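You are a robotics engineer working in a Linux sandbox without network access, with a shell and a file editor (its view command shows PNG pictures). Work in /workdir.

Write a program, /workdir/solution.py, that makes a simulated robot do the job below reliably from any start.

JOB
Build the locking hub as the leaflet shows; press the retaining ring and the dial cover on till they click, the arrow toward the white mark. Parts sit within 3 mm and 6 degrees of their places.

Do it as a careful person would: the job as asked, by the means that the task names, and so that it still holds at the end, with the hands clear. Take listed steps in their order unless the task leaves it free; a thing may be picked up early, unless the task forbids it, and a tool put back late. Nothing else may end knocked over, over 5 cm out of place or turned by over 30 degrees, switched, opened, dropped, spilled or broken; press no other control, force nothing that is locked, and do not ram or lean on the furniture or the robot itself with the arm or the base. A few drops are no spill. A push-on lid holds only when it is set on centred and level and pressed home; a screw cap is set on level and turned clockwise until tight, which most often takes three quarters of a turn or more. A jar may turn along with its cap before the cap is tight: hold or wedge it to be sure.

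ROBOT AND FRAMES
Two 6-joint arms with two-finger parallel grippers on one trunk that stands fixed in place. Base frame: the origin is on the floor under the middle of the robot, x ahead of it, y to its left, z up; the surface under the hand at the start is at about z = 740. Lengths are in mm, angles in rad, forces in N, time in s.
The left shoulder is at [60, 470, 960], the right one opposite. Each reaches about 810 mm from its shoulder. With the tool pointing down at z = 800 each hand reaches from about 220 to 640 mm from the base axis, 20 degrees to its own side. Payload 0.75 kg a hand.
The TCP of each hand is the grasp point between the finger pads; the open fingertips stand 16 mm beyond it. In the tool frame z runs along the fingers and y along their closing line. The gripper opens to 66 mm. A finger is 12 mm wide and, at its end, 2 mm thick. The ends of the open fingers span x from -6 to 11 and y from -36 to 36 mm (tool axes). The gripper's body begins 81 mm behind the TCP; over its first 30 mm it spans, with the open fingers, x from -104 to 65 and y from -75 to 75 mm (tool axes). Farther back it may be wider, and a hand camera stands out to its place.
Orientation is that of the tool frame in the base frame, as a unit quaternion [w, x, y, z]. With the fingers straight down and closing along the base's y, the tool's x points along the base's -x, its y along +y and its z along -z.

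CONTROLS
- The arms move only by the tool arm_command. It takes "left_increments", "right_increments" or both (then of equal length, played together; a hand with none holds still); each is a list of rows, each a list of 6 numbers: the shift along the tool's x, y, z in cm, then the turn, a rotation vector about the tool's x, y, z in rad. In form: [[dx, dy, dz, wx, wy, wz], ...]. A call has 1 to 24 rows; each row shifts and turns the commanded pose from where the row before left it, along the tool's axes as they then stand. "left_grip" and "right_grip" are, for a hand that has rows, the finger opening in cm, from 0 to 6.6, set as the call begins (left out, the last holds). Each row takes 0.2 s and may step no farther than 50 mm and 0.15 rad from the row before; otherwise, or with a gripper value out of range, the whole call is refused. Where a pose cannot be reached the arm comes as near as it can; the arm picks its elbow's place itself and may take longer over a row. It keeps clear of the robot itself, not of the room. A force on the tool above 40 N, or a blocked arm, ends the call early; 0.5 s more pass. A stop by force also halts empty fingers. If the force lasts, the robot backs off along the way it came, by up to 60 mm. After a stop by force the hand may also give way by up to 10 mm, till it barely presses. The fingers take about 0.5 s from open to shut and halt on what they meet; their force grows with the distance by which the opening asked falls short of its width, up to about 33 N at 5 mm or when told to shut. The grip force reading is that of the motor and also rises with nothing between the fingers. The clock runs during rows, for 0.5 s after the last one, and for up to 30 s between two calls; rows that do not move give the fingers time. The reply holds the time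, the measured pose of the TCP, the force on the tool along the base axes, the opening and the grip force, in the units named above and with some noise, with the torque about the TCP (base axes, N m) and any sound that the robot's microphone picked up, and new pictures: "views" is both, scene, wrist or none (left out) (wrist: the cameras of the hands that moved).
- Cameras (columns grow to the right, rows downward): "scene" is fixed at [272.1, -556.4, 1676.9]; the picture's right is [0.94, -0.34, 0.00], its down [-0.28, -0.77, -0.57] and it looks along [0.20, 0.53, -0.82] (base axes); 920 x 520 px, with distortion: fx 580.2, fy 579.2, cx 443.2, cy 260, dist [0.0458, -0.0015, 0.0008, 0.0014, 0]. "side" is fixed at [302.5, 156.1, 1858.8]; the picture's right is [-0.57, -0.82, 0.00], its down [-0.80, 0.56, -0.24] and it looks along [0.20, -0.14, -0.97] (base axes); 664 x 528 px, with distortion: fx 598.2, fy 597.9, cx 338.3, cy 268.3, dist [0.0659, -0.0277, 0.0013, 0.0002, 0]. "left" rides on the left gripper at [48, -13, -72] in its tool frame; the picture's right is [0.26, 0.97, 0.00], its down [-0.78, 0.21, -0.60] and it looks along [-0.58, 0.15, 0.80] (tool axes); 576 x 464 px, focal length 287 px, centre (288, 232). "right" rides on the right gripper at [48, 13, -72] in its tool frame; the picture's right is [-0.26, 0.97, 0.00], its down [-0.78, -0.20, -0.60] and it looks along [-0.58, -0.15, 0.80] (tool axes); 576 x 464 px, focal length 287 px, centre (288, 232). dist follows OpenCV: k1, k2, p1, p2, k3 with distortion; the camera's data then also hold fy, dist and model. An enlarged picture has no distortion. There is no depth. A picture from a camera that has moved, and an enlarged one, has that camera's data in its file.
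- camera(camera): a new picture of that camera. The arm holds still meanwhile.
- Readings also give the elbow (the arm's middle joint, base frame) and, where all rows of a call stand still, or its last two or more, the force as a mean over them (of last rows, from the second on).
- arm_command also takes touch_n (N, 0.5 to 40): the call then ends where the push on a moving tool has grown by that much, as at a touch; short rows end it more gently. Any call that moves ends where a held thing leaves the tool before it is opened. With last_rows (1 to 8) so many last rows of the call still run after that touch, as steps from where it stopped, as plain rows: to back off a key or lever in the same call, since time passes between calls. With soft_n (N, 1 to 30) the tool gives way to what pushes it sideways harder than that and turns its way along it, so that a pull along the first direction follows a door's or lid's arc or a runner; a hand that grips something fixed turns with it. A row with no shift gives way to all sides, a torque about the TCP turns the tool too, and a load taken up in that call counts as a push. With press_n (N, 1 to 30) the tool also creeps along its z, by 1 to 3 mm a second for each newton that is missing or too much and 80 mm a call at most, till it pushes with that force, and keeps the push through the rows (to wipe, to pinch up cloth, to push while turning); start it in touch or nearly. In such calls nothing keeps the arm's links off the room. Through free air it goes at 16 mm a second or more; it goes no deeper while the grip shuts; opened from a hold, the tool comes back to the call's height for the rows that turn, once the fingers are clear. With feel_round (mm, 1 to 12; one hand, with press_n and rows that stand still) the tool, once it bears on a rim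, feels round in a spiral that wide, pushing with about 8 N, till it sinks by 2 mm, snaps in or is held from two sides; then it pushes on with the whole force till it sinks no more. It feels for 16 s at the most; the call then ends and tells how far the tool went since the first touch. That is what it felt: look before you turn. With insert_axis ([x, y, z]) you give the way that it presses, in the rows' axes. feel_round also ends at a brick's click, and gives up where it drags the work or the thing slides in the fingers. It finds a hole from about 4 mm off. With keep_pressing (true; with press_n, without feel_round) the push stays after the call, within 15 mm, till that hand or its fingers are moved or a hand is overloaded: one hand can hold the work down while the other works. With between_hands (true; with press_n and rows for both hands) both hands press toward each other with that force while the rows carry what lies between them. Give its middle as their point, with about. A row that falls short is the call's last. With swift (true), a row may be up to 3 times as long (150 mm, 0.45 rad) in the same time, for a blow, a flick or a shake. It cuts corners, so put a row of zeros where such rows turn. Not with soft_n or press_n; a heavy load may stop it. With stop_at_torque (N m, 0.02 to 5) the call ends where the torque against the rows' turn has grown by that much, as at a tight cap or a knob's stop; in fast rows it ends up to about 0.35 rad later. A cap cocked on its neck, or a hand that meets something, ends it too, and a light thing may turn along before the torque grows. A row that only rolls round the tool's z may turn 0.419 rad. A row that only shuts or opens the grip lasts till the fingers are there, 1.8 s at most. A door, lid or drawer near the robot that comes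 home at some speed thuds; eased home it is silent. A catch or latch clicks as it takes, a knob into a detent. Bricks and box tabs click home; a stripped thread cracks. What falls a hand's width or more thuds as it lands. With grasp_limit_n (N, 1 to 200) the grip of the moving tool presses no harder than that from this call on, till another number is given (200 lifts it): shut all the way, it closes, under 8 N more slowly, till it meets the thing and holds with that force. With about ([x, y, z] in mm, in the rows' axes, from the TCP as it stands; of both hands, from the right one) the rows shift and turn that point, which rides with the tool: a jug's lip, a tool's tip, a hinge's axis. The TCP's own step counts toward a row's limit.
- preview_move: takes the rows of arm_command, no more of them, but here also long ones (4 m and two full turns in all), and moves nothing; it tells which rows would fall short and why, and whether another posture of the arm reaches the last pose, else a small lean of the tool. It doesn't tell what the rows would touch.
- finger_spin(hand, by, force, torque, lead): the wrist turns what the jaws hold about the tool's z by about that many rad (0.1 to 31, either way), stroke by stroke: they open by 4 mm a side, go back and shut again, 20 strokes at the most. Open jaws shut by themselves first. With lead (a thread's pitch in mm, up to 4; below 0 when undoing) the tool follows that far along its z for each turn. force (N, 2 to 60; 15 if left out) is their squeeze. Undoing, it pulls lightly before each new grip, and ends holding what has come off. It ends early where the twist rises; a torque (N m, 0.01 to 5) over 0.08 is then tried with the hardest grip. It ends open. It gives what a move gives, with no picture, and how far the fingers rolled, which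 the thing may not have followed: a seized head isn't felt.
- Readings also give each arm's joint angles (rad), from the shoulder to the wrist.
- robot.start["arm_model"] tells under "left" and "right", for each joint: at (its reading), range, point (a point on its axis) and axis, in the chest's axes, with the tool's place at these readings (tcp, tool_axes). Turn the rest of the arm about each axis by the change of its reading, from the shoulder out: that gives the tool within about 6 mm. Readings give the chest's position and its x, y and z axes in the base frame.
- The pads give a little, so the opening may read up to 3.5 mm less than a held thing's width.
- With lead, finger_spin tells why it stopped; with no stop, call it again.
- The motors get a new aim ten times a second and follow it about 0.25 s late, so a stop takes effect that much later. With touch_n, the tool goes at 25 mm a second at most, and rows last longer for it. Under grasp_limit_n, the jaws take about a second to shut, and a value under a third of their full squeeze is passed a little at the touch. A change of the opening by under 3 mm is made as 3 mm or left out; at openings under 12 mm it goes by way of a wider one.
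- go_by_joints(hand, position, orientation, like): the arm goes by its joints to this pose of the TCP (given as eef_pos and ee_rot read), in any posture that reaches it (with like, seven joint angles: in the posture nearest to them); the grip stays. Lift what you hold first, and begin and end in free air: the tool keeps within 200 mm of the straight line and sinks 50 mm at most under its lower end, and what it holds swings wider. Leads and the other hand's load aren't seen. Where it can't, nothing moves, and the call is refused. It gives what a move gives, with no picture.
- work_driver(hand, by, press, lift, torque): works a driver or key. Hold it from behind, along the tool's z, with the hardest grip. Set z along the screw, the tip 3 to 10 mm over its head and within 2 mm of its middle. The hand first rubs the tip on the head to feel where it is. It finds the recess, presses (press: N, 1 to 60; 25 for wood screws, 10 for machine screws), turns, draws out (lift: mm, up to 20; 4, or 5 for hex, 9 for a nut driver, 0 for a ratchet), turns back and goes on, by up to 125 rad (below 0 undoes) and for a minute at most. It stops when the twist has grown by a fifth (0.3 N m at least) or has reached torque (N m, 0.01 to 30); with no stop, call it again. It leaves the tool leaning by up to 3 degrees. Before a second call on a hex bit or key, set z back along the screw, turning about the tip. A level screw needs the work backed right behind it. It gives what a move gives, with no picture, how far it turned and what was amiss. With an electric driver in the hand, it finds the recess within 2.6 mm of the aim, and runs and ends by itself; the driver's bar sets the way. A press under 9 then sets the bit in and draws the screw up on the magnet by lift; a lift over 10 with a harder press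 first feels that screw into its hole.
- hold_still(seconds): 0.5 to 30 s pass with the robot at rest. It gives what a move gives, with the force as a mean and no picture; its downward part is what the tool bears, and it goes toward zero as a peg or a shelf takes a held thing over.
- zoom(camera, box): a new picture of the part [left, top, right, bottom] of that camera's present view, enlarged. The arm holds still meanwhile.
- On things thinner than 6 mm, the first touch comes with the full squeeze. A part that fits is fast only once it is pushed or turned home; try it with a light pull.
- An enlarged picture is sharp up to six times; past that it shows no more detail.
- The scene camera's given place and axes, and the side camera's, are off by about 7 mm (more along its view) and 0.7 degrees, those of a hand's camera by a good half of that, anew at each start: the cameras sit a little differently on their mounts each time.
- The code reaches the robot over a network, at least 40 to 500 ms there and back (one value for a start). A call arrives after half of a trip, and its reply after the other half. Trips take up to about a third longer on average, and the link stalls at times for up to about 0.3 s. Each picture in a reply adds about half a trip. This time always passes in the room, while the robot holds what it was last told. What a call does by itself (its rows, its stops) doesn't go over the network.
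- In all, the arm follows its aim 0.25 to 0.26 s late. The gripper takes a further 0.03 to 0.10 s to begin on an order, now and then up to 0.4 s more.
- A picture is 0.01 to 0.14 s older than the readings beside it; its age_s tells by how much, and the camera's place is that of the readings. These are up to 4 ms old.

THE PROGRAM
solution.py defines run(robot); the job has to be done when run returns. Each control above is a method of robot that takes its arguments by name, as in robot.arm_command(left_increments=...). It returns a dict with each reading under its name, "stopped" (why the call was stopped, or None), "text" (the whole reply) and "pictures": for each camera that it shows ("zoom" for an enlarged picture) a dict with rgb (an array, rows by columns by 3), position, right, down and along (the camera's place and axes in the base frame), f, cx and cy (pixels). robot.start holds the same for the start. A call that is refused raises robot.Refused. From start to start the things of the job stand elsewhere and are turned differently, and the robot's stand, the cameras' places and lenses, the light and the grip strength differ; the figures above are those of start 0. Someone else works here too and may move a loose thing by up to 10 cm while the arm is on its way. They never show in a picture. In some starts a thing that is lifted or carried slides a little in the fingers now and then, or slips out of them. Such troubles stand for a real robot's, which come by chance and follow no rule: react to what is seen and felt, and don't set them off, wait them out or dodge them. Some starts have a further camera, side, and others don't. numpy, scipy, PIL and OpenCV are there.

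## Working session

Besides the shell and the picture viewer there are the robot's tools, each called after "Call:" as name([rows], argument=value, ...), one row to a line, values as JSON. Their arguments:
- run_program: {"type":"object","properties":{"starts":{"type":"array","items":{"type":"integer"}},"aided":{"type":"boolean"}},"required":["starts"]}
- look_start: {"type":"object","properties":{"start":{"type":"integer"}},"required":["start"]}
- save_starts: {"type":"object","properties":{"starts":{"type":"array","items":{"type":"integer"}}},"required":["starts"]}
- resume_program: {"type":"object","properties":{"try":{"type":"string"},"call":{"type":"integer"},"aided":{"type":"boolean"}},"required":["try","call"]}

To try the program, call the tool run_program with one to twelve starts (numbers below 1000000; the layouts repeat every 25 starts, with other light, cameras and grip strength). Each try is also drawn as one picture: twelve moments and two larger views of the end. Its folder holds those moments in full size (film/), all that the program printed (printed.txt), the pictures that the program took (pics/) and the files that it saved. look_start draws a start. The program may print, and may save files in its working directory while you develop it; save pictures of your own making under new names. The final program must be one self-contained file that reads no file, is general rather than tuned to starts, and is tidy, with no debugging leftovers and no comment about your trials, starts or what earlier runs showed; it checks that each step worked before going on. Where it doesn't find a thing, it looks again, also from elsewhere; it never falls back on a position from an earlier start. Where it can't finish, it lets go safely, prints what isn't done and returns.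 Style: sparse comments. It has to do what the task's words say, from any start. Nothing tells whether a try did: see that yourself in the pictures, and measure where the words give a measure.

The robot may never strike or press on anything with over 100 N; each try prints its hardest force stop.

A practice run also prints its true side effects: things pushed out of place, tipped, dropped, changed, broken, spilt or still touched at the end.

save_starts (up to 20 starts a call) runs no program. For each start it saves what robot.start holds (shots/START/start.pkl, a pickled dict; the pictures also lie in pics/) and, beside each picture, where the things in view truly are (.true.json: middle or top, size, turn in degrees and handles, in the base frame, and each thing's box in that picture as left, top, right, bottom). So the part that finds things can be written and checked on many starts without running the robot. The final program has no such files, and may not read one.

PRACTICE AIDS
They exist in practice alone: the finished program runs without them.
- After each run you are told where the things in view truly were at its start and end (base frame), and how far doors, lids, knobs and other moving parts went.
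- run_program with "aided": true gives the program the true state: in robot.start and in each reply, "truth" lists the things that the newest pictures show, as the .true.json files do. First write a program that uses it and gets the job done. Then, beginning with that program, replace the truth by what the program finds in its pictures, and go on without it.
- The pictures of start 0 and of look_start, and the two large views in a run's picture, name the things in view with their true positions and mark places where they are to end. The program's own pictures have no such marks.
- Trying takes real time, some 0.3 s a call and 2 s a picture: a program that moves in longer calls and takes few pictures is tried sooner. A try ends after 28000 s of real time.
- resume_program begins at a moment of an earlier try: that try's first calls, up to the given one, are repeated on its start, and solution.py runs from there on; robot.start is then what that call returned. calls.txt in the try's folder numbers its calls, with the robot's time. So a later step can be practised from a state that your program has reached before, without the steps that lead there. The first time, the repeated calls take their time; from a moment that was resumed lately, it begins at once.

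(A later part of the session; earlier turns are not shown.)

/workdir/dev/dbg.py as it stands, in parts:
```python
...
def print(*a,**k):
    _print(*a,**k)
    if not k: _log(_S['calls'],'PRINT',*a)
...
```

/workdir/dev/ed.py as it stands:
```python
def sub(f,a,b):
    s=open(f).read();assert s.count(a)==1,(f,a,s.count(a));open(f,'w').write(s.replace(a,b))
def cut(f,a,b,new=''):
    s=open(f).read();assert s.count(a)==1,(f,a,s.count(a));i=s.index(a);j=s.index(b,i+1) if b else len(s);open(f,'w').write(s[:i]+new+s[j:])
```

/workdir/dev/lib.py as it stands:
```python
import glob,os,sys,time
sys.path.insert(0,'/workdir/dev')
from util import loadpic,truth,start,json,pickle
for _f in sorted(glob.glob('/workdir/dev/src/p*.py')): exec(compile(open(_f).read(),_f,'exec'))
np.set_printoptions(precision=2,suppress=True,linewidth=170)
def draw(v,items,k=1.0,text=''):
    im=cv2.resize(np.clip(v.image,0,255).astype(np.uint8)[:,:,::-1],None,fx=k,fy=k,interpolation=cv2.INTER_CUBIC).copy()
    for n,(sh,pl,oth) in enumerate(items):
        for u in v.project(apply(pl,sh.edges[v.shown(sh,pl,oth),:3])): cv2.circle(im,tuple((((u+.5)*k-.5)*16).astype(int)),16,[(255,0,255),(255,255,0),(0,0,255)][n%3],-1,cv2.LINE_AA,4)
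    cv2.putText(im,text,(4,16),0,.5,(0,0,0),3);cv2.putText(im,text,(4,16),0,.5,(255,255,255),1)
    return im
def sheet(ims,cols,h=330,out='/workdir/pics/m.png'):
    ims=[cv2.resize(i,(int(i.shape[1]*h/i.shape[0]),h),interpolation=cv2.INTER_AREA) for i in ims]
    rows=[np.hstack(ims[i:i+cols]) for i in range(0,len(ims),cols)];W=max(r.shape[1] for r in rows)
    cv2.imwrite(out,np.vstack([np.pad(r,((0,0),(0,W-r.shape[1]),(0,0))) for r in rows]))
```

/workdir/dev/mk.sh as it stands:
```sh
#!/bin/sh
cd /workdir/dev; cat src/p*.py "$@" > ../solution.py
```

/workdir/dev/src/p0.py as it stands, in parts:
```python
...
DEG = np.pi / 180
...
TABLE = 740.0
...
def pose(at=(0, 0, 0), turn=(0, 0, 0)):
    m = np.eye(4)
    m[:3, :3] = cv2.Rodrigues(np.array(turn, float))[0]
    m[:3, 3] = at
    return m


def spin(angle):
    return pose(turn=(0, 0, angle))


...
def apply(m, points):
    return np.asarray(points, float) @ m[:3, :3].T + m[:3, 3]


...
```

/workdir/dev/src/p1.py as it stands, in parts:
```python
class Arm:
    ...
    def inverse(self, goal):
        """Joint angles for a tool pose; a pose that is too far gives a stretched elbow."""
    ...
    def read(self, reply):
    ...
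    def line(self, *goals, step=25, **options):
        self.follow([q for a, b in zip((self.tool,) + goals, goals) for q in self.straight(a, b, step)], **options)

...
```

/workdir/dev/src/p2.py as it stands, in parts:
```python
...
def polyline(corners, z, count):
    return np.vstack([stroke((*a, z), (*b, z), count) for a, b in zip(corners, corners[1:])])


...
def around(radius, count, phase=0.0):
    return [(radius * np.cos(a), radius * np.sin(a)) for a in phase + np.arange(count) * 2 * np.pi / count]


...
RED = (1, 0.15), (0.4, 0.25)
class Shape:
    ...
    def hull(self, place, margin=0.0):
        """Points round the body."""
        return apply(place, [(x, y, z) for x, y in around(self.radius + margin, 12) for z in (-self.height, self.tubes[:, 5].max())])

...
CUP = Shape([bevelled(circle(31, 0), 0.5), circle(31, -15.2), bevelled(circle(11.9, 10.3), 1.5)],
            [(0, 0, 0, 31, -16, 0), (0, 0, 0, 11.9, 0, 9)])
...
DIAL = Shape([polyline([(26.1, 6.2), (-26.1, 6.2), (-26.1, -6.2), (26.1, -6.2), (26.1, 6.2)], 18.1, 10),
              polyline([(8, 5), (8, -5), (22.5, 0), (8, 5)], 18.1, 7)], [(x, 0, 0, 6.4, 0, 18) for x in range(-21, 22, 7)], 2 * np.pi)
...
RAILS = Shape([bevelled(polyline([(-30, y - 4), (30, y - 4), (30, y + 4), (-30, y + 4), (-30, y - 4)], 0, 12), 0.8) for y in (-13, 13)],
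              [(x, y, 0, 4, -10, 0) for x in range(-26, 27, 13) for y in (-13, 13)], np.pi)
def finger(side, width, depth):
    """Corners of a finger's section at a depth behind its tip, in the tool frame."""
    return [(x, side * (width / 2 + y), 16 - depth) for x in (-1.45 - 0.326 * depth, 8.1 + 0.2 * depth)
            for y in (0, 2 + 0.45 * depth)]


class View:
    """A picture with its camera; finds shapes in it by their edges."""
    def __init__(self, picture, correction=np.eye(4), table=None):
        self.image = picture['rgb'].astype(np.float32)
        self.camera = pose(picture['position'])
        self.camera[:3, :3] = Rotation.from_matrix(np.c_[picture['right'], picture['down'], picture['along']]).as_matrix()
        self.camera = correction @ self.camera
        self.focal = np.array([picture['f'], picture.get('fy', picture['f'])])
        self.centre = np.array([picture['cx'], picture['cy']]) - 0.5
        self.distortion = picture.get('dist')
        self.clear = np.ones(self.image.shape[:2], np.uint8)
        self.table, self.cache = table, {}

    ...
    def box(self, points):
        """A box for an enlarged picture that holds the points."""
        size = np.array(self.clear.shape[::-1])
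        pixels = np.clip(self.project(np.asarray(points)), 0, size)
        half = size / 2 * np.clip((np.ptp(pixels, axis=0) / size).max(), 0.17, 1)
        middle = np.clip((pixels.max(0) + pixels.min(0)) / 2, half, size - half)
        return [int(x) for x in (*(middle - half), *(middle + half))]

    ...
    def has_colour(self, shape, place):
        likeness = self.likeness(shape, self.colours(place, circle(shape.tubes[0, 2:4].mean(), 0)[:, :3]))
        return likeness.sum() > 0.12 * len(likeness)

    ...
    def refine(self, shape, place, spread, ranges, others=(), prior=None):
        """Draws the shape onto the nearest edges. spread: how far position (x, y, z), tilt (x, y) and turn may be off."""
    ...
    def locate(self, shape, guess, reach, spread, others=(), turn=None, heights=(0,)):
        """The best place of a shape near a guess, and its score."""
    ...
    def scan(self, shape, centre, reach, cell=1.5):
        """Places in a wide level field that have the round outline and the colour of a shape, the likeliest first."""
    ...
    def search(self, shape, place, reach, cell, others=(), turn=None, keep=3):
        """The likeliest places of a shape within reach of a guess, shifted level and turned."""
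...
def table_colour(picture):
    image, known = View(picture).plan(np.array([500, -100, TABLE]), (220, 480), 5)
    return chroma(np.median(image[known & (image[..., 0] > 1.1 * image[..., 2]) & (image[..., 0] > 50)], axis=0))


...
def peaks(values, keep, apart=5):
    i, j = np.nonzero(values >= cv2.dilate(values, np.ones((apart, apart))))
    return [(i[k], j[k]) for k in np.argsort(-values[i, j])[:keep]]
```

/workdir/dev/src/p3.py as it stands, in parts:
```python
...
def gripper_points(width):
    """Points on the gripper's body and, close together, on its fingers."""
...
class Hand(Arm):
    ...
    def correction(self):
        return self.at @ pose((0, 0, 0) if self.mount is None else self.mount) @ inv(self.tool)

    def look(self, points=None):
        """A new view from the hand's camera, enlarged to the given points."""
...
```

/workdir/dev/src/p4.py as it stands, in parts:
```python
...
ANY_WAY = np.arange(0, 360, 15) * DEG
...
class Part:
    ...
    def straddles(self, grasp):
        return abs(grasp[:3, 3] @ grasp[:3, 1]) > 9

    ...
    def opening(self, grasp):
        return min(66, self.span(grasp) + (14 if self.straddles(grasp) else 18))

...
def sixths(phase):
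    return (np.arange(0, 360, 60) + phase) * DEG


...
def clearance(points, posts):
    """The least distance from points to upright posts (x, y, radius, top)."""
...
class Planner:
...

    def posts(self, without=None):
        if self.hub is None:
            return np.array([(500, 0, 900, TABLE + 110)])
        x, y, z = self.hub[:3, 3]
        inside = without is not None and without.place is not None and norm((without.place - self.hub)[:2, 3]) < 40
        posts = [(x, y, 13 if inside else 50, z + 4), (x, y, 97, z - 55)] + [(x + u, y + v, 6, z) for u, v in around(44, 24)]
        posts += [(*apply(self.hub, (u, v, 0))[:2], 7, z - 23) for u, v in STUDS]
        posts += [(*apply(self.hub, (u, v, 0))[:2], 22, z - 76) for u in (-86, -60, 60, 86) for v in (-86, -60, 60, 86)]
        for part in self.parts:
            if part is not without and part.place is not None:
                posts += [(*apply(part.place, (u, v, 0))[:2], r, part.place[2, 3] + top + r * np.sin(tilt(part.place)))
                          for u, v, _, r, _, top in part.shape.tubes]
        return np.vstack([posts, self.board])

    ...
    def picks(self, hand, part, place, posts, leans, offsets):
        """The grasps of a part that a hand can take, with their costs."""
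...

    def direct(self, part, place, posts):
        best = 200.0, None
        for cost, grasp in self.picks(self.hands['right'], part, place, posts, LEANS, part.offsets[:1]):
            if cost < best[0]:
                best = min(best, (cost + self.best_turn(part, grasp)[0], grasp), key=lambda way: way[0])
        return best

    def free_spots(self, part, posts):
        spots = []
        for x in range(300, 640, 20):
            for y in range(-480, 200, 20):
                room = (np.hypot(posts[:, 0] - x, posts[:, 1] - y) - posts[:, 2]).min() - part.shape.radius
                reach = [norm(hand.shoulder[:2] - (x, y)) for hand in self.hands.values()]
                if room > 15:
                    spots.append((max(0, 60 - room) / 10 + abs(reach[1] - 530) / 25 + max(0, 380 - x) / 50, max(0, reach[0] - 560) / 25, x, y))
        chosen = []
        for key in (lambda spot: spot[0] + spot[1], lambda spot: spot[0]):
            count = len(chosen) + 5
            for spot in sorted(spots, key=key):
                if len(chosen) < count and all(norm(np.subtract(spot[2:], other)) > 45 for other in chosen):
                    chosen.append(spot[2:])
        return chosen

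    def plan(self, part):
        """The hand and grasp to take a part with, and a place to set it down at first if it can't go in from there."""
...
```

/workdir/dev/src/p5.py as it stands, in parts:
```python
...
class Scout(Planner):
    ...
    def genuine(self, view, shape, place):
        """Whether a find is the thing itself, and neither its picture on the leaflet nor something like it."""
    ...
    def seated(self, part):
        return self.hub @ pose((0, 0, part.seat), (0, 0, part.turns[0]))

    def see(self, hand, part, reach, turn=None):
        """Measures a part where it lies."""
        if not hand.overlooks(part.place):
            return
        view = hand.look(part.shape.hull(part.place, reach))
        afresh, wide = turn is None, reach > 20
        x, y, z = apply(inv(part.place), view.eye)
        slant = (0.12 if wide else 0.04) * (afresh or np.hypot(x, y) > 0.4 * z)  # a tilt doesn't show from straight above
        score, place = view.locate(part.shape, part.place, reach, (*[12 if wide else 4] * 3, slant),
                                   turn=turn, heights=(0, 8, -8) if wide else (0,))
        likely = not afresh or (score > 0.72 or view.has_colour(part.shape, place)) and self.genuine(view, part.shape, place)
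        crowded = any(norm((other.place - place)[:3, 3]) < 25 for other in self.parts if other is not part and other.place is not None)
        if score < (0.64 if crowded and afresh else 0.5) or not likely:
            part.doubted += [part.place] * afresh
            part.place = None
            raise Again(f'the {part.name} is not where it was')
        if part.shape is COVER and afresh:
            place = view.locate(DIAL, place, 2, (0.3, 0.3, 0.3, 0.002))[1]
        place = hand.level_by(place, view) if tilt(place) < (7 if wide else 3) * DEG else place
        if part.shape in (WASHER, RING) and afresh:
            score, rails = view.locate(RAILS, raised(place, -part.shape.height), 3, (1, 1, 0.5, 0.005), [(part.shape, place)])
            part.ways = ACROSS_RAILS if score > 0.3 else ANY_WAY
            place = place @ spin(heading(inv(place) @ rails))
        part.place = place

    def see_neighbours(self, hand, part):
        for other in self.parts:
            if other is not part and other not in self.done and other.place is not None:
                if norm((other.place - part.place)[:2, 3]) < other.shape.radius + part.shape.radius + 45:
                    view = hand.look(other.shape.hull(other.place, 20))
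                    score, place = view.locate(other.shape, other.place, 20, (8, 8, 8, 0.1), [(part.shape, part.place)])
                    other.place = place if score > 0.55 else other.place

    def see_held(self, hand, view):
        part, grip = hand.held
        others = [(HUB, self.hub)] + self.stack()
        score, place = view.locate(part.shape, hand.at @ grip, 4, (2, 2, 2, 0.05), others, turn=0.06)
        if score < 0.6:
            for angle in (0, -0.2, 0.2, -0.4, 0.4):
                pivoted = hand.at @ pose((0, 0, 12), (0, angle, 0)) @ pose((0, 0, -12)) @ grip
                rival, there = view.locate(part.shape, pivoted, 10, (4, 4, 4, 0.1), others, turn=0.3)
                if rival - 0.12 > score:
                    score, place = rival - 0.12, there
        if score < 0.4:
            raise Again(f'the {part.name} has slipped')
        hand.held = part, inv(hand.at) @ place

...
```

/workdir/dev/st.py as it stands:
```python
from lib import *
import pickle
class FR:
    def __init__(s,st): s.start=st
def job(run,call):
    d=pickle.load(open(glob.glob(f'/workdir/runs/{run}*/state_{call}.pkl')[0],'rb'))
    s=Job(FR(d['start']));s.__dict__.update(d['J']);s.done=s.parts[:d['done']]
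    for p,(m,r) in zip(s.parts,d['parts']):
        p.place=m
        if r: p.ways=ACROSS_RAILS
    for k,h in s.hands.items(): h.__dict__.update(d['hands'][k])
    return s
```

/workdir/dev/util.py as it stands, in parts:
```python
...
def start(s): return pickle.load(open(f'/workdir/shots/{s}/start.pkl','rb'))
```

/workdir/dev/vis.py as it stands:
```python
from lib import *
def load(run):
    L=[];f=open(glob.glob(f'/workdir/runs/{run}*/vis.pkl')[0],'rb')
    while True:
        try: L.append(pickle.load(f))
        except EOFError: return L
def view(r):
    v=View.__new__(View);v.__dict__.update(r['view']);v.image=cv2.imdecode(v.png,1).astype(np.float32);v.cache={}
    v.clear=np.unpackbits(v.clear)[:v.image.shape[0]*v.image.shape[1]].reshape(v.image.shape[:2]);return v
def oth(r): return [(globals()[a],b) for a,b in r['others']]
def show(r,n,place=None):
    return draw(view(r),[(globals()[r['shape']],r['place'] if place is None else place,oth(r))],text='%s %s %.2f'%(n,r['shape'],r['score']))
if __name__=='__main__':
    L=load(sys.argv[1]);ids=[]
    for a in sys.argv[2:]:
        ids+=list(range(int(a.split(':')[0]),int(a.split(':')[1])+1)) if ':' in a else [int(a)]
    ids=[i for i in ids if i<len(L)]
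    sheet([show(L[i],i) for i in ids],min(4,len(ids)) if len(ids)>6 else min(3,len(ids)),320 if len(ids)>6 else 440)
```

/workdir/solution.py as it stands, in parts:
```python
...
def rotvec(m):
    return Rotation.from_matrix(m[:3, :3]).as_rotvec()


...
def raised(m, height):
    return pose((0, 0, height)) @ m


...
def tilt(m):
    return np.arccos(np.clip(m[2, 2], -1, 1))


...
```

```bash
cd /workdir/dev; cat > t18.py <<'E'
from st import *
from scipy.optimize import differential_evolution as de
s=job('036_start14',84);h=s.right;h.sag=np.eye(4)
s.hub=pose((560,-150,827),(0,0,np.pi));p=s.parts[1]
p.place=pose((683,-102,770.7),(0,13*DEG,0))
posts=s.posts(p)
rail=[(x,y,z) for x in(-25,30) for y in np.linspace(-75,75,16) for z in(-81,-96,-111)]
cube=[(54+13*a,14+13*b,-81+13*c) for a,b,c in np.random.default_rng(0).normal(size=(80,3))/1 for a,b,c in [np.array([a,b,c])/norm([a,b,c])]]
d405=[(x,y,z) for x in(-104,-60) for y in(-24,0,24) for z in(-81,-111,-140)]
motor=[(35*np.cos(a),35*np.sin(a),z) for a in np.arange(12)*np.pi/6 for z in(-120,-150,-180,-210,-240)]
def ev(x,side,w,at,show=False):
    az,lean,roll=x
    R=spin(az)@pose(turn=(0,np.pi-lean,0))@spin(roll)
    tip=np.array(finger(side,w,0));low=tip[apply(R,tip)[:,2].argmin()];mid=(low+tip.mean(0))/2
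    G=pose(np.array(at)-apply(R,mid))@R
    q=h.inverse(G)
    fing=gripper_points(w)[len(BODY):]
    c=[clearance(apply(G,P),posts) for P in(rail,cube,d405,motor,fing)]+[apply(G,fing)[:,2].min()-TABLE]
    lim=min((-0.175-q[1])*600,(q[2]-0.2)*100,(q[4]-0.15)*100,(2.3-abs(q[3]))*100)
    if show: print('az %.0f lean %.0f roll %.0f'%tuple(x/DEG),'q',q,'clear',np.round(c,1),'body %.1f'%clearance(apply(G,BODY),posts))
    return -(min(c)+min(lim,0)*3)
for name,at in[('bore',(682,-106,765)),('far side',(672,-80,766)),('near side',(668,-124,766))]:
  for side in(1,-1):
    r=de(ev,[(-30*DEG,100*DEG),(10*DEG,80*DEG),(-np.pi,np.pi)],args=(side,66,at),seed=1,maxiter=40,popsize=18,polish=False,tol=1e-3)
    print(name,side,'%.1f'%-r.fun,end=' ');ev(r.x,side,66,at,True)
for y in(-115,-130,-145,-160):
    p.place=pose((683,y,770.7),(0,13*DEG,0));r=s.picks(h,p,p.place,posts,FAR_LEANS,[0,-19.5,19.5])
    print(y,[(round(c),p.straddles(g),round(clearance(apply(p.place@g,gripper_points(round(p.opening(g)))),posts))) for c,g in r[:3]])
E
python3 t18.py
```

```text
bore 1 0.2 az 56 lean 53 roll -91 q [ 0.42 -0.18  0.48  0.84  0.59 -2.68] clear [ 0.2 99.   0.4 21.   0.2 24.6] body -39.9
bore -1 3.2 az 54 lean 49 roll 66 q [ 0.45 -0.18  0.45  0.67  0.61  0.23] clear [ 3.2  3.2 99.  24.6  3.2 23.9] body -23.4
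far side 1 -7.5 az 40 lean 45 roll -9 q [ 0.48 -0.18  0.47  0.31  0.52 -0.58] clear [-7.5 -7.5 99.  15.7 -4.3 24.3] body -29.2
far side -1 -2.1 az 35 lean 41 roll 8 q [ 0.61 -0.18  0.44 -0.    0.59  0.15] clear [-0.  -1.9 99.  21.5 -2.1 24.4] body -24.0
near side 1 2.9 az 49 lean 36 roll 21 q [ 0.39 -0.18  0.43  0.38  0.78 -0.3 ] clear [ 2.9  2.9 99.  35.9  2.9 10.4] body -15.2
near side -1 1.5 az 46 lean 36 roll 48 q [ 0.5  -0.18  0.36  0.25  0.8   0.42] clear [ 1.5  3.  99.  99.   1.6 24.9] body -16.3
-115 []
-130 []
-145 []
-160 [(69, np.True_, -6), (70, np.True_, -6), (73, np.True_, -7)]
```

```bash
cd /workdir/dev; cat > t19.py <<'E'
exec(open('t18.py').read().split('def ev')[0])
def ev(x,short,depth,off,w,show=False):
    az,lean,roll=x
    R=spin(az)@pose(turn=(0,np.pi-lean,0))@spin(roll)
    low=np.array([8.1,0,16])
    at=apply(p.place,(-short*np.cos(az)-off*np.sin(az),-short*np.sin(az)+off*np.cos(az),-depth))
    G=pose(at-apply(R,low))@R
    q=h.inverse(G)
    fing=gripper_points(w)[len(BODY):]
    c=[clearance(apply(G,P),posts) for P in(rail,cube,d405,motor,fing)]
    lim=min((-0.17-q[1])*600,(q[2]-0.2)*100,(q[4]-0.15)*100,(2.3-abs(q[3]))*100)
    if show: print('az %.0f lean %.0f roll %.0f'%tuple(x/DEG),'q',q,'clear',np.round(c,1),'body %.1f'%clearance(apply(G,BODY),posts))
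    return -(min(c)+min(lim,0)*3)
for short,depth,off,w in[(0,5,0,60),(6,5,0,60),(12,5,0,58),(18,5,0,50),(12,5,12,26),(12,5,-12,26),(18,4,8,22),(18,4,-8,22)]:
    r=de(ev,[(-30*DEG,100*DEG),(10*DEG,80*DEG),(-.12,.12)],args=(short,depth,off,w),seed=1,maxiter=25,popsize=12,polish=False,tol=1e-3)
    print(short,depth,off,w,'%.1f'%-r.fun,end=' ');ev(r.x,short,depth,off,w,True)
E
python3 t19.py
```

```text
0 5 0 60 -8.1 az 9 lean 45 roll 7 q [ 0.62 -0.17  0.46 -0.56  0.63  0.92] clear [-8.1 -7.8 99.  12.8  3.2] body -30.1
6 5 0 60 -7.8 az 53 lean 43 roll 0 q [ 0.44 -0.17  0.45  0.53  0.68 -0.79] clear [-7.8 -7.8 99.  20.6 -3.1] body -31.4
12 5 0 58 -6.5 az 4 lean 43 roll 0 q [ 0.65 -0.17  0.44 -0.59  0.74  0.92] clear [-6.4 -6.5 99.  19.2  5.1] body -30.1
18 5 0 50 -3.6 az 2 lean 41 roll 1 q [ 0.66 -0.18  0.43 -0.57  0.78  0.94] clear [-3.5 -3.6 99.  23.3 -0.9] body -26.3
12 5 12 26 -7.7 az 62 lean 43 roll 6 q [ 0.42 -0.17  0.44  0.64  0.78 -0.9 ] clear [-3.3 -7.7 99.  25.3 -7.6] body -25.2
12 5 -12 26 -7.3 az -1 lean 43 roll 1 q [ 0.66 -0.17  0.44 -0.66  0.78  1.05] clear [-7.3 -7.3 99.  18.4 -0.2] body -31.1
18 4 8 22 -4.0 az 3 lean 43 roll 0 q [ 0.67 -0.17  0.43 -0.61  0.76  0.95] clear [-4.   1.9 99.  21.1 -4. ] body -27.9
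18 4 -8 22 -1.4 az 54 lean 40 roll 4 q [ 0.42 -0.17  0.42  0.49  0.76 -0.72] clear [-1.4 -1.1 99.  29.6 -1.4] body -22.8
```

```bash
cd /workdir/dev; cp -r src src_bak_a; ./mk.sh; awk 'length>120{print FILENAME":"FNR": "length}' src/*.py | wc -l; awk 'length>120{print FILENAME":"FNR": "$0}' src/*.py; python3 - <<'E'
import ast,re,collections
s=open('/workdir/solution.py').read();t=ast.parse(s)
names=[n.name for n in ast.walk(t) if isinstance(n,(ast.FunctionDef,ast.ClassDef))]+[x.id for n in t.body if isinstance(n,ast.Assign) for x in n.targets if isinstance(x,ast.Name)]
names+=[n.attr for n in ast.walk(t) if isinstance(n,ast.Attribute) and isinstance(n.ctx,ast.Store)]
names+=[a.arg for n in ast.walk(t) if isinstance(n,ast.FunctionDef) for a in n.args.args]
for n in set(names):
    if len(re.findall(r'\b'+n+r'\b',s))<2: print('unused',n)
print(len(s.split('\n')))
E
grep -n "prior\|keep\b" src/*.py | cut -c1-170
```

```text
32
src/p1.py:3:     """Kinematics and motion of one arm. Friction makes each joint trail its aim, so the aim is set ahead by that much."""
src/p1.py:48:         self.clicked |= any(line.startswith('heard') and ('snap' in line or 'click' in line) for line in reply['text'].split('\n'))
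src/p2.py:47:     """Edges (point, tangent, chamfer) and a body of upright tubes (x, y, inner, outer, bottom, top); z = 0 is the top face."""
src/p2.py:58:         return apply(place, [(x, y, z) for x, y in around(self.radius + margin, 12) for z in (-self.height, self.tubes[:, 5].max())])
src/p2.py:96:               polyline([(8, 5), (8, -5), (22.5, 0), (8, 5)], 18.1, 7)], [(x, 0, 0, 6.4, 0, 18) for x in range(-21, 22, 7)], 2 * np.pi)
src/p2.py:98:               [(0, 0, 0, 50, -27, -3), (0, 0, 0, 46, -4, 0), (0, 0, 0, 27.3, 0, 3), (0, 0, 0, 37, -34, -27), *DIAL.tubes], np.pi, RED)
src/p2.py:99: RAILS = Shape([bevelled(polyline([(-30, y - 4), (30, y - 4), (30, y + 4), (-30, y + 4), (-30, y - 4)], 0, 12), 0.8) for y in (-13, 13)],
src/p2.py:115:         self.camera[:3, :3] = Rotation.from_matrix(np.c_[picture['right'], picture['down'], picture['along']]).as_matrix()
src/p2.py:238:         """Draws the shape onto the nearest edges. spread: how far position (x, y, z), tilt (x, y) and turn may be off."""
src/p2.py:292:         outline, face = (sum(np.exp(-((abs(z) - r) / cell) ** 2) for r in radii if r) for radii in (walls, [walls.mean()]))
src/p2.py:298:         return [(fit[peak], pose(centre + (*(cell * (peak - middle)), 0))) for peak in peaks(fit, 12, 21) if fit[peak] > 0.04]
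src/p2.py:321:         return [pose(((i - count) * cell, (j - count) * cell, 0)) @ place @ spin(angles[i, j]) for i, j in peaks(best, keep)]
src/p3.py:23:     """An arm with its camera. The hand is truly turned from its read pose by the sag, which is learnt from level things."""
src/p3.py:54:             picture = self.robot.zoom(camera=self.side, box=self.lens.box(apply(inv(self.correction() @ self.tool), points)))
src/p3.py:108:         """Steers down onto a goal, passing a gate height over it only when in line; tells whether nothing stopped it."""
src/p4.py:14:         self.name, self.shape, self.width, self.length, self.depth, self.handle = name, shape, width, length, depth, handle
src/p4.py:21:         self.offsets = [0] * (width is not None) + [-(inner + outer) / 2, (inner + outer) / 2] * int(inner > 0 and depth < 8)
src/p4.py:54:         Part('clutch ring', CLUTCH, None, 6, entry=12, release=8.5, seat=-6.5, ways=sixths(0), turns=sixths(30), push=58),
src/p4.py:65:     near = posts[(posts[:, 3] > low[2]) & (norm(posts[:, :2] - np.clip(posts[:, :2], low[:2], high[:2]), axis=1) < posts[:, 2])]
src/p4.py:97:         posts = [(x, y, 13 if inside else 50, z + 4), (x, y, 97, z - 55)] + [(x + u, y + v, 6, z) for u, v in around(44, 24)]
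src/p4.py:150:                     spots.append((max(0, 60 - room) / 10 + abs(reach[1] - 530) / 25 + max(0, 380 - x) / 50, max(0, reach[0] - 560) / 25, x, y))
src/p5.py:48:                     box = View(whole).box([(x + u, y + v, TABLE + z) for u in (-170, 170) for v in (-210, 210) for z in (0, 50)])
src/p5.py:49:                     views.append((View(self.robot.zoom(camera=name, box=box)['pictures']['zoom'], error, table), (x, y)))
src/p5.py:77:         leads = [(fit, view, guess) for view, field in views for fit, guess in view.scan(shape, np.r_[field, height], (150, 190))
src/p5.py:112:                     taken = [(self.hub, 75)] + [(other.place, other.shape.radius) for other in self.parts if other.place is not None]
src/p5.py:185:         slant = (0.12 if wide else 0.04) * (afresh or np.hypot(x, y) > 0.4 * z)  # a tilt doesn't show from straight above
src/p5.py:188:         likely = not afresh or (score > 0.72 or view.has_colour(part.shape, place)) and self.genuine(view, part.shape, place)
src/p5.py:189:         crowded = any(norm((other.place - place)[:3, 3]) < 25 for other in self.parts if other is not part and other.place is not None)
src/p5.py:198:             score, rails = view.locate(RAILS, raised(place, -part.shape.height), 3, (1, 1, 0.5, 0.005), [(part.shape, place)])
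src/p5.py:235:                 score, place = view.locate(part.shape, raised(self.seated(part), height), 8, (3, 3, 3, 0.08), others, turn=0.1)
src/p5.py:310:         spots = [pose((x, y, TABLE + part.shape.height), (0, 0, turn)) for x, y in self.free_spots(part, posts) for turn in ANY_WAY]
src/p5.py:459:     stripes = [[(r, 0, 0) for r in range(42, 48)]] + [[(50, 0, -z) for z in range(3, 22, 2)]] * int(apply(inv(hub), view.eye)[0] > 60)
1354
src/p2.py:237:    def refine(self, shape, place, spread, ranges, others=(), prior=None):
src/p2.py:239:        prior = place if prior is None else prior
src/p2.py:259:                off = np.r_[place[:3, 3] - prior[:3, 3], rotvec(place @ inv(prior))] / np.maximum(spread, 1e-9)
src/p2.py:300:    def search(self, shape, place, reach, cell, others=(), turn=None, keep=3):
src/p2.py:321:        return [pose(((i - count) * cell, (j - count) * cell, 0)) @ place @ spin(angles[i, j]) for i, j in peaks(best, keep)]
src/p2.py:354:def peaks(values, keep, apart=5):
src/p2.py:356:    return [(i[k], j[k]) for k in np.argsort(-values[i, j])[:keep]]
```

```bash
cd /workdir/dev; cat > e.py <<'E'
from ed import *
f='src/p1.py'
sub(f,'''    """Kinematics and motion of one arm. Friction makes each joint trail its aim, so the aim is set ahead by that much."""''',
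 '''    """Kinematics and motion of one arm. Friction makes a joint trail its aim, so the aim is set ahead by that much."""''')
sub(f,'''        self.clicked |= any(line.startswith('heard') and ('snap' in line or 'click' in line) for line in reply['text'].split('\\n'))
''','''        sounds = ' '.join(line for line in reply['text'].split('\\n') if line.startswith('heard'))
        self.clicked |= 'snap' in sounds or 'click' in sounds
''')
f='src/p2.py'
sub(f,'''    """Edges (point, tangent, chamfer) and a body of upright tubes (x, y, inner, outer, bottom, top); z = 0 is the top face."""''',
 '''    """Edges (point, tangent, chamfer) and a body of upright tubes (x, y, inner, outer, bottom, top).

    z = 0 is the top face, and the shape looks the same after a turn by its period."""''')
sub(f,'''        return apply(place, [(x, y, z) for x, y in around(self.radius + margin, 12) for z in (-self.height, self.tubes[:, 5].max())])
''','''        heights = -self.height, self.tubes[:, 5].max()
        return apply(place, [(x, y, z) for x, y in around(self.radius + margin, 12) for z in heights])
''')
sub(f,'''              polyline([(8, 5), (8, -5), (22.5, 0), (8, 5)], 18.1, 7)], [(x, 0, 0, 6.4, 0, 18) for x in range(-21, 22, 7)], 2 * np.pi)
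''','''              polyline([(8, 5), (8, -5), (22.5, 0), (8, 5)], 18.1, 7)],
             [(x, 0, 0, 6.4, 0, 18) for x in range(-21, 22, 7)], 2 * np.pi)
''')
sub(f,'''(0, 0, 0, 37, -34, -27), *DIAL.tubes], np.pi, RED)''','''(0, 0, 0, 37, -34, -27),
               *DIAL.tubes], np.pi, RED)''')
sub(f,'''(-30, y - 4)], 0, 12), 0.8) for y in (-13, 13)],''','''(-30, y - 4)], 0, 12), 0.8)
               for y in (-13, 13)],''')
sub(f,'''        self.camera = pose(picture['position'])
        self.camera[:3, :3] = Rotation.from_matrix(np.c_[picture['right'], picture['down'], picture['along']]).as_matrix()
        self.camera = correction @ self.camera
''','''        axes = np.c_[picture['right'], picture['down'], picture['along']]
        self.camera = correction @ pose(picture['position'], rotvec(axes))
''')
sub(f,'''    def refine(self, shape, place, spread, ranges, others=(), prior=None):
        """Draws the shape onto the nearest edges. spread: how far position (x, y, z), tilt (x, y) and turn may be off."""
        prior = place if prior is None else prior
        spread = np.array(spread, float)
''','''    def refine(self, shape, place, spread, ranges, others=()):
        """Draws a shape onto the nearest edges. spread: how far place (x, y, z), tilt (x, y) and turn may be off."""
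        prior, spread = place, np.array(spread, float)
''')
sub(f,'''        outline, face = (sum(np.exp(-((abs(z) - r) / cell) ** 2) for r in radii if r) for radii in (walls, [walls.mean()]))
''','''        outline = sum(np.exp(-((abs(z) - radius) / cell) ** 2) for radius in walls if radius)
        face = np.exp(-((abs(z) - walls.mean()) / cell) ** 2)
''')
sub(f,'''        return [(fit[peak], pose(centre + (*(cell * (peak - middle)), 0))) for peak in peaks(fit, 12, 21) if fit[peak] > 0.04]
''','''        return [(fit[peak], pose(centre + (*(cell * (peak - middle)), 0)))
                for peak in peaks(fit, 12, 21) if fit[peak] > 0.04]
''')
sub(f,'others=(), turn=None, keep=3):','others=(), turn=None):')
sub(f,'''        return [pose(((i - count) * cell, (j - count) * cell, 0)) @ place @ spin(angles[i, j]) for i, j in peaks(best, keep)]
''','''        return [pose(((i - count) * cell, (j - count) * cell, 0)) @ place @ spin(angles[i, j])
                for i, j in peaks(best, 3, 5)]
''')
sub(f,'def peaks(values, keep, apart=5):','def peaks(values, keep, apart):')
f='src/p3.py'
sub(f,'The hand is truly turned from its read pose by the sag, which is learnt from level things.','The hand is turned from its read pose by the sag, which is learnt from level things.')
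sub(f,'''            picture = self.robot.zoom(camera=self.side, box=self.lens.box(apply(inv(self.correction() @ self.tool), points)))
            picture = picture['pictures']['zoom']
''','''            box = self.lens.box(apply(inv(self.correction() @ self.tool), points))
            picture = self.robot.zoom(camera=self.side, box=box)['pictures']['zoom']
''')
sub(f,'Steers down onto a goal, passing a gate height over it only when in line; tells whether nothing stopped it.','Steers down onto a goal, passing a gate height over it only when in line; false if something stopped it.')
f='src/p4.py'
sub(f,'''        self.name, self.shape, self.width, self.length, self.depth, self.handle = name, shape, width, length, depth, handle
''','''        self.name, self.shape = name, shape
        self.width, self.length, self.depth, self.handle = width, length, depth, handle
''')
sub(f,'''        self.offsets = [0] * (width is not None) + [-(inner + outer) / 2, (inner + outer) / 2] * int(inner > 0 and depth < 8)
''','''        self.offsets = [] if width is None else [0]
        if inner > 0 and depth < 8:
            self.offsets += [-(inner + outer) / 2, (inner + outer) / 2]
''')
sub(f,'ways=sixths(0), turns=sixths(30), push=58),','ways=sixths(0), turns=sixths(30),\n             push=58),')
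sub(f,'''    near = posts[(posts[:, 3] > low[2]) & (norm(posts[:, :2] - np.clip(posts[:, :2], low[:2], high[:2]), axis=1) < posts[:, 2])]
''','''    outside = norm(posts[:, :2] - np.clip(posts[:, :2], low[:2], high[:2]), axis=1)
    near = posts[(posts[:, 3] > low[2]) & (outside < posts[:, 2])]
''')
sub(f,'''z - 55)] + [(x + u, y + v, 6, z) for u, v in around(44, 24)]''','''z - 55)]
        posts += [(x + u, y + v, 6, z) for u, v in around(44, 24)]''')
sub(f,'''                reach = [norm(hand.shoulder[:2] - (x, y)) for hand in self.hands.values()]
                if room > 15:
                    spots.append((max(0, 60 - room) / 10 + abs(reach[1] - 530) / 25 + max(0, 380 - x) / 50, max(0, reach[0] - 560) / 25, x, y))
''','''                left, right = (norm(hand.shoulder[:2] - (x, y)) for hand in self.hands.values())
                if room > 15:
                    cost = max(0, 60 - room) / 10 + abs(right - 530) / 25 + max(0, 380 - x) / 50
                    spots.append((cost, max(0, left - 560) / 25, x, y))
''')
sub(f,'''    def free_spots(self, part, posts):
''','''    def free_spots(self, part, posts):
        """Places on the table with room for a part: some that suit both hands, and some that suit the right one."""
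''')
sub(f,'''    def direct(self, part, place, posts):
''','''    def direct(self, part, place, posts):
        """The cost and the grasp of the best way to take a part from a place straight into the hub."""
''')
f='src/p5.py'
sub(f,'''                    box = View(whole).box([(x + u, y + v, TABLE + z) for u in (-170, 170) for v in (-210, 210) for z in (0, 50)])
                    views.append((View(self.robot.zoom(camera=name, box=box)['pictures']['zoom'], error, table), (x, y)))
''','''                    corners = [(x + u, y + v, TABLE + z) for u in (-170, 170) for v in (-210, 210) for z in (0, 50)]
                    picture = self.robot.zoom(camera=name, box=View(whole).box(corners))['pictures']['zoom']
                    views.append((View(picture, error, table), (x, y)))
''')
sub(f,'''        leads = [(fit, view, guess) for view, field in views for fit, guess in view.scan(shape, np.r_[field, height], (150, 190))
''','''        leads = [(fit, view, guess) for view, field in views
                 for fit, guess in view.scan(shape, np.r_[field, height], (150, 190))
''')
sub(f,'''[(other.place, other.shape.radius) for other in self.parts if other.place is not None]''','''[(other.place, other.shape.radius) for other in self.others(part)]''')
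sub(f,'''        slant = (0.12 if wide else 0.04) * (afresh or np.hypot(x, y) > 0.4 * z)  # a tilt doesn't show from straight above
''','''        tilt_shows = afresh or np.hypot(x, y) > 0.4 * z
        spread = (12, 12, 12, 0.12 * tilt_shows) if wide else (4, 4, 4, 0.04 * tilt_shows)
''')
cut(f,'''        score, place = view.locate(part.shape, part.place, reach, (*[12''','''        if score < (0.64 if crowded''','''        score, place = view.locate(part.shape, part.place, reach, spread, turn=turn,
                                   heights=(0, 8, -8) if wide else (0,))
        likely = not afresh or ((score > 0.72 or view.has_colour(part.shape, place))
                                and self.genuine(view, part.shape, place))
        crowded = any(norm((other.place - place)[:3, 3]) < 25 for other in self.others(part))
''')
sub(f,'''view.locate(RAILS, raised(place, -part.shape.height), 3, (1, 1, 0.5, 0.005), [(part.shape, place)])''','''view.locate(RAILS, raised(place, -part.shape.height), 3, (1, 1, 0.5, 0.005),
                                       [(part.shape, place)])''')
sub(f,'''                score, place = view.locate(part.shape, raised(self.seated(part), height), 8, (3, 3, 3, 0.08), others, turn=0.1)
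''','''                guess = raised(self.seated(part), height)
                score, place = view.locate(part.shape, guess, 8, (3, 3, 3, 0.08), others, turn=0.1)
''')
sub(f,'''(0, 0, turn)) for x, y in self.free_spots(part, posts) for turn in ANY_WAY]''','''(0, 0, turn))
                 for x, y in self.free_spots(part, posts) for turn in ANY_WAY]''')
sub(f,'''    stripes = [[(r, 0, 0) for r in range(42, 48)]] + [[(50, 0, -z) for z in range(3, 22, 2)]] * int(apply(inv(hub), view.eye)[0] > 60)
''','''    stripes = [[(r, 0, 0) for r in range(42, 48)]]
    if apply(inv(hub), view.eye)[0] > 60:
        stripes.append([(50, 0, -z) for z in range(3, 22, 2)])
''')
cut(f,'''        for other in self.parts:
            if other is not part and other not in self.done''','''    def see_held''','''        for other in self.others(part):
            gap = norm((other.place - part.place)[:2, 3]) - other.shape.radius - part.shape.radius
            if other not in self.done and gap < 45:
                view = hand.look(other.shape.hull(other.place, 20))
                score, place = view.locate(other.shape, other.place, 20, (8, 8, 8, 0.1), [(part.shape, part.place)])
                other.place = place if score > 0.55 else other.place

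''')
f='src/p4.py'
sub(f,'''    def posts(self, without=None):
''','''    def others(self, part):
        return [other for other in self.parts if other is not part and other.place is not None]

    def posts(self, without=None):
        """What stands on the table, as upright posts."""
''')
sub(f,'''        for part in self.parts:
            if part is not without and part.place is not None:
                posts += [(*apply(part.place, (u, v, 0))[:2], r, part.place[2, 3] + top + r * np.sin(tilt(part.place)))
                          for u, v, _, r, _, top in part.shape.tubes]
''','''        for part in self.others(without):
            posts += [(*apply(part.place, (u, v, 0))[:2], r, part.place[2, 3] + top + r * np.sin(tilt(part.place)))
                      for u, v, _, r, _, top in part.shape.tubes]
''')
E
python3 e.py; awk 'length>120{print FILENAME":"FNR": "$0}' src/*.py; ./mk.sh; python3 -c "import ast;ast.parse(open('../solution.py').read())"; python3 - <<'E'
from st import *
import vis
L=vis.load('049_start120');s=job('049_start120',12)
for r in L[20:60:6]:
    v=vis.view(r);print(r['shape'],round(r['score'],2),round(v.locate(globals()[r['shape']],r['guess'],r['reach'],r['spread'],vis.oth(r),**r['k'])[0],2))
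t=time.time();print(s.plan(s.parts[0])[2][:2,3],time.time()-t)
v=View(s.robot.start['pictures']['scene'],table=table_colour(s.robot.start['pictures']['scene']));print(v.camera,s.robot.start['pictures']['scene']['along'],len(v.scan(CUP,np.r_[600,-300,756],(150,190))))
E
```

```text
Traceback (most recent call last):
  File "<stdin>", line 3, in <module>
  File "/workdir/dev/st.py", line 6, in job
    d=pickle.load(open(glob.glob(f'/workdir/runs/{run}*/state_{call}.pkl')[0],'rb'))
                       ~~~~~~~~~~~~~~~~~~~~~~~~~~~~~~~~~~~~~~~~~~~~~~~~~~~^^^
IndexError: list index out of range
```

```bash
cd /workdir/dev; ls ../runs/049_start120 | grep state; python3 - <<'E'
from st import *
import vis,re
c=sorted(int(re.search(r'state_(\d+)',f).group(1)) for f in glob.glob('/workdir/runs/049_start120/state_*'))[0]
L=vis.load('049_start120');s=job('049_start120',c)
for r in L[20:60:6]:
    v=vis.view(r);print(r['shape'],round(r['score'],2),round(v.locate(globals()[r['shape']],r['guess'],r['reach'],r['spread'],vis.oth(r),**r['k'])[0],2))
t=time.time();print(s.plan(s.parts[0])[2][:2,3],time.time()-t)
v=View(s.robot.start['pictures']['scene'],table=table_colour(s.robot.start['pictures']['scene']));print(v.camera,s.robot.start['pictures']['scene']['along'],len(v.scan(CUP,np.r_[600,-300,756],(150,190))))
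E
./mk.sh dbg.py
```

```text
state_11.pkl
state_163.pkl
state_245.pkl
state_283.pkl
state_323.pkl
state_365.pkl
state_441.pkl
state_84.pkl
WASHER 0.87 0.87
WASHER 0.72 0.72
STUDDED_HUB 0.81 0.81
GEAR 0.78 0.78
GEAR 0.83 0.83
GEAR 0.78 0.78
RING 0.85 0.85
[380.  20.] 6.78995418548584
[[   0.92   -0.31    0.25  262.9 ]
 [  -0.4    -0.71    0.58 -810.1 ]
 [   0.     -0.63   -0.78 1700.3 ]
 [   0.      0.      0.      1.  ]] [ 0.25  0.58 -0.78] 12
```

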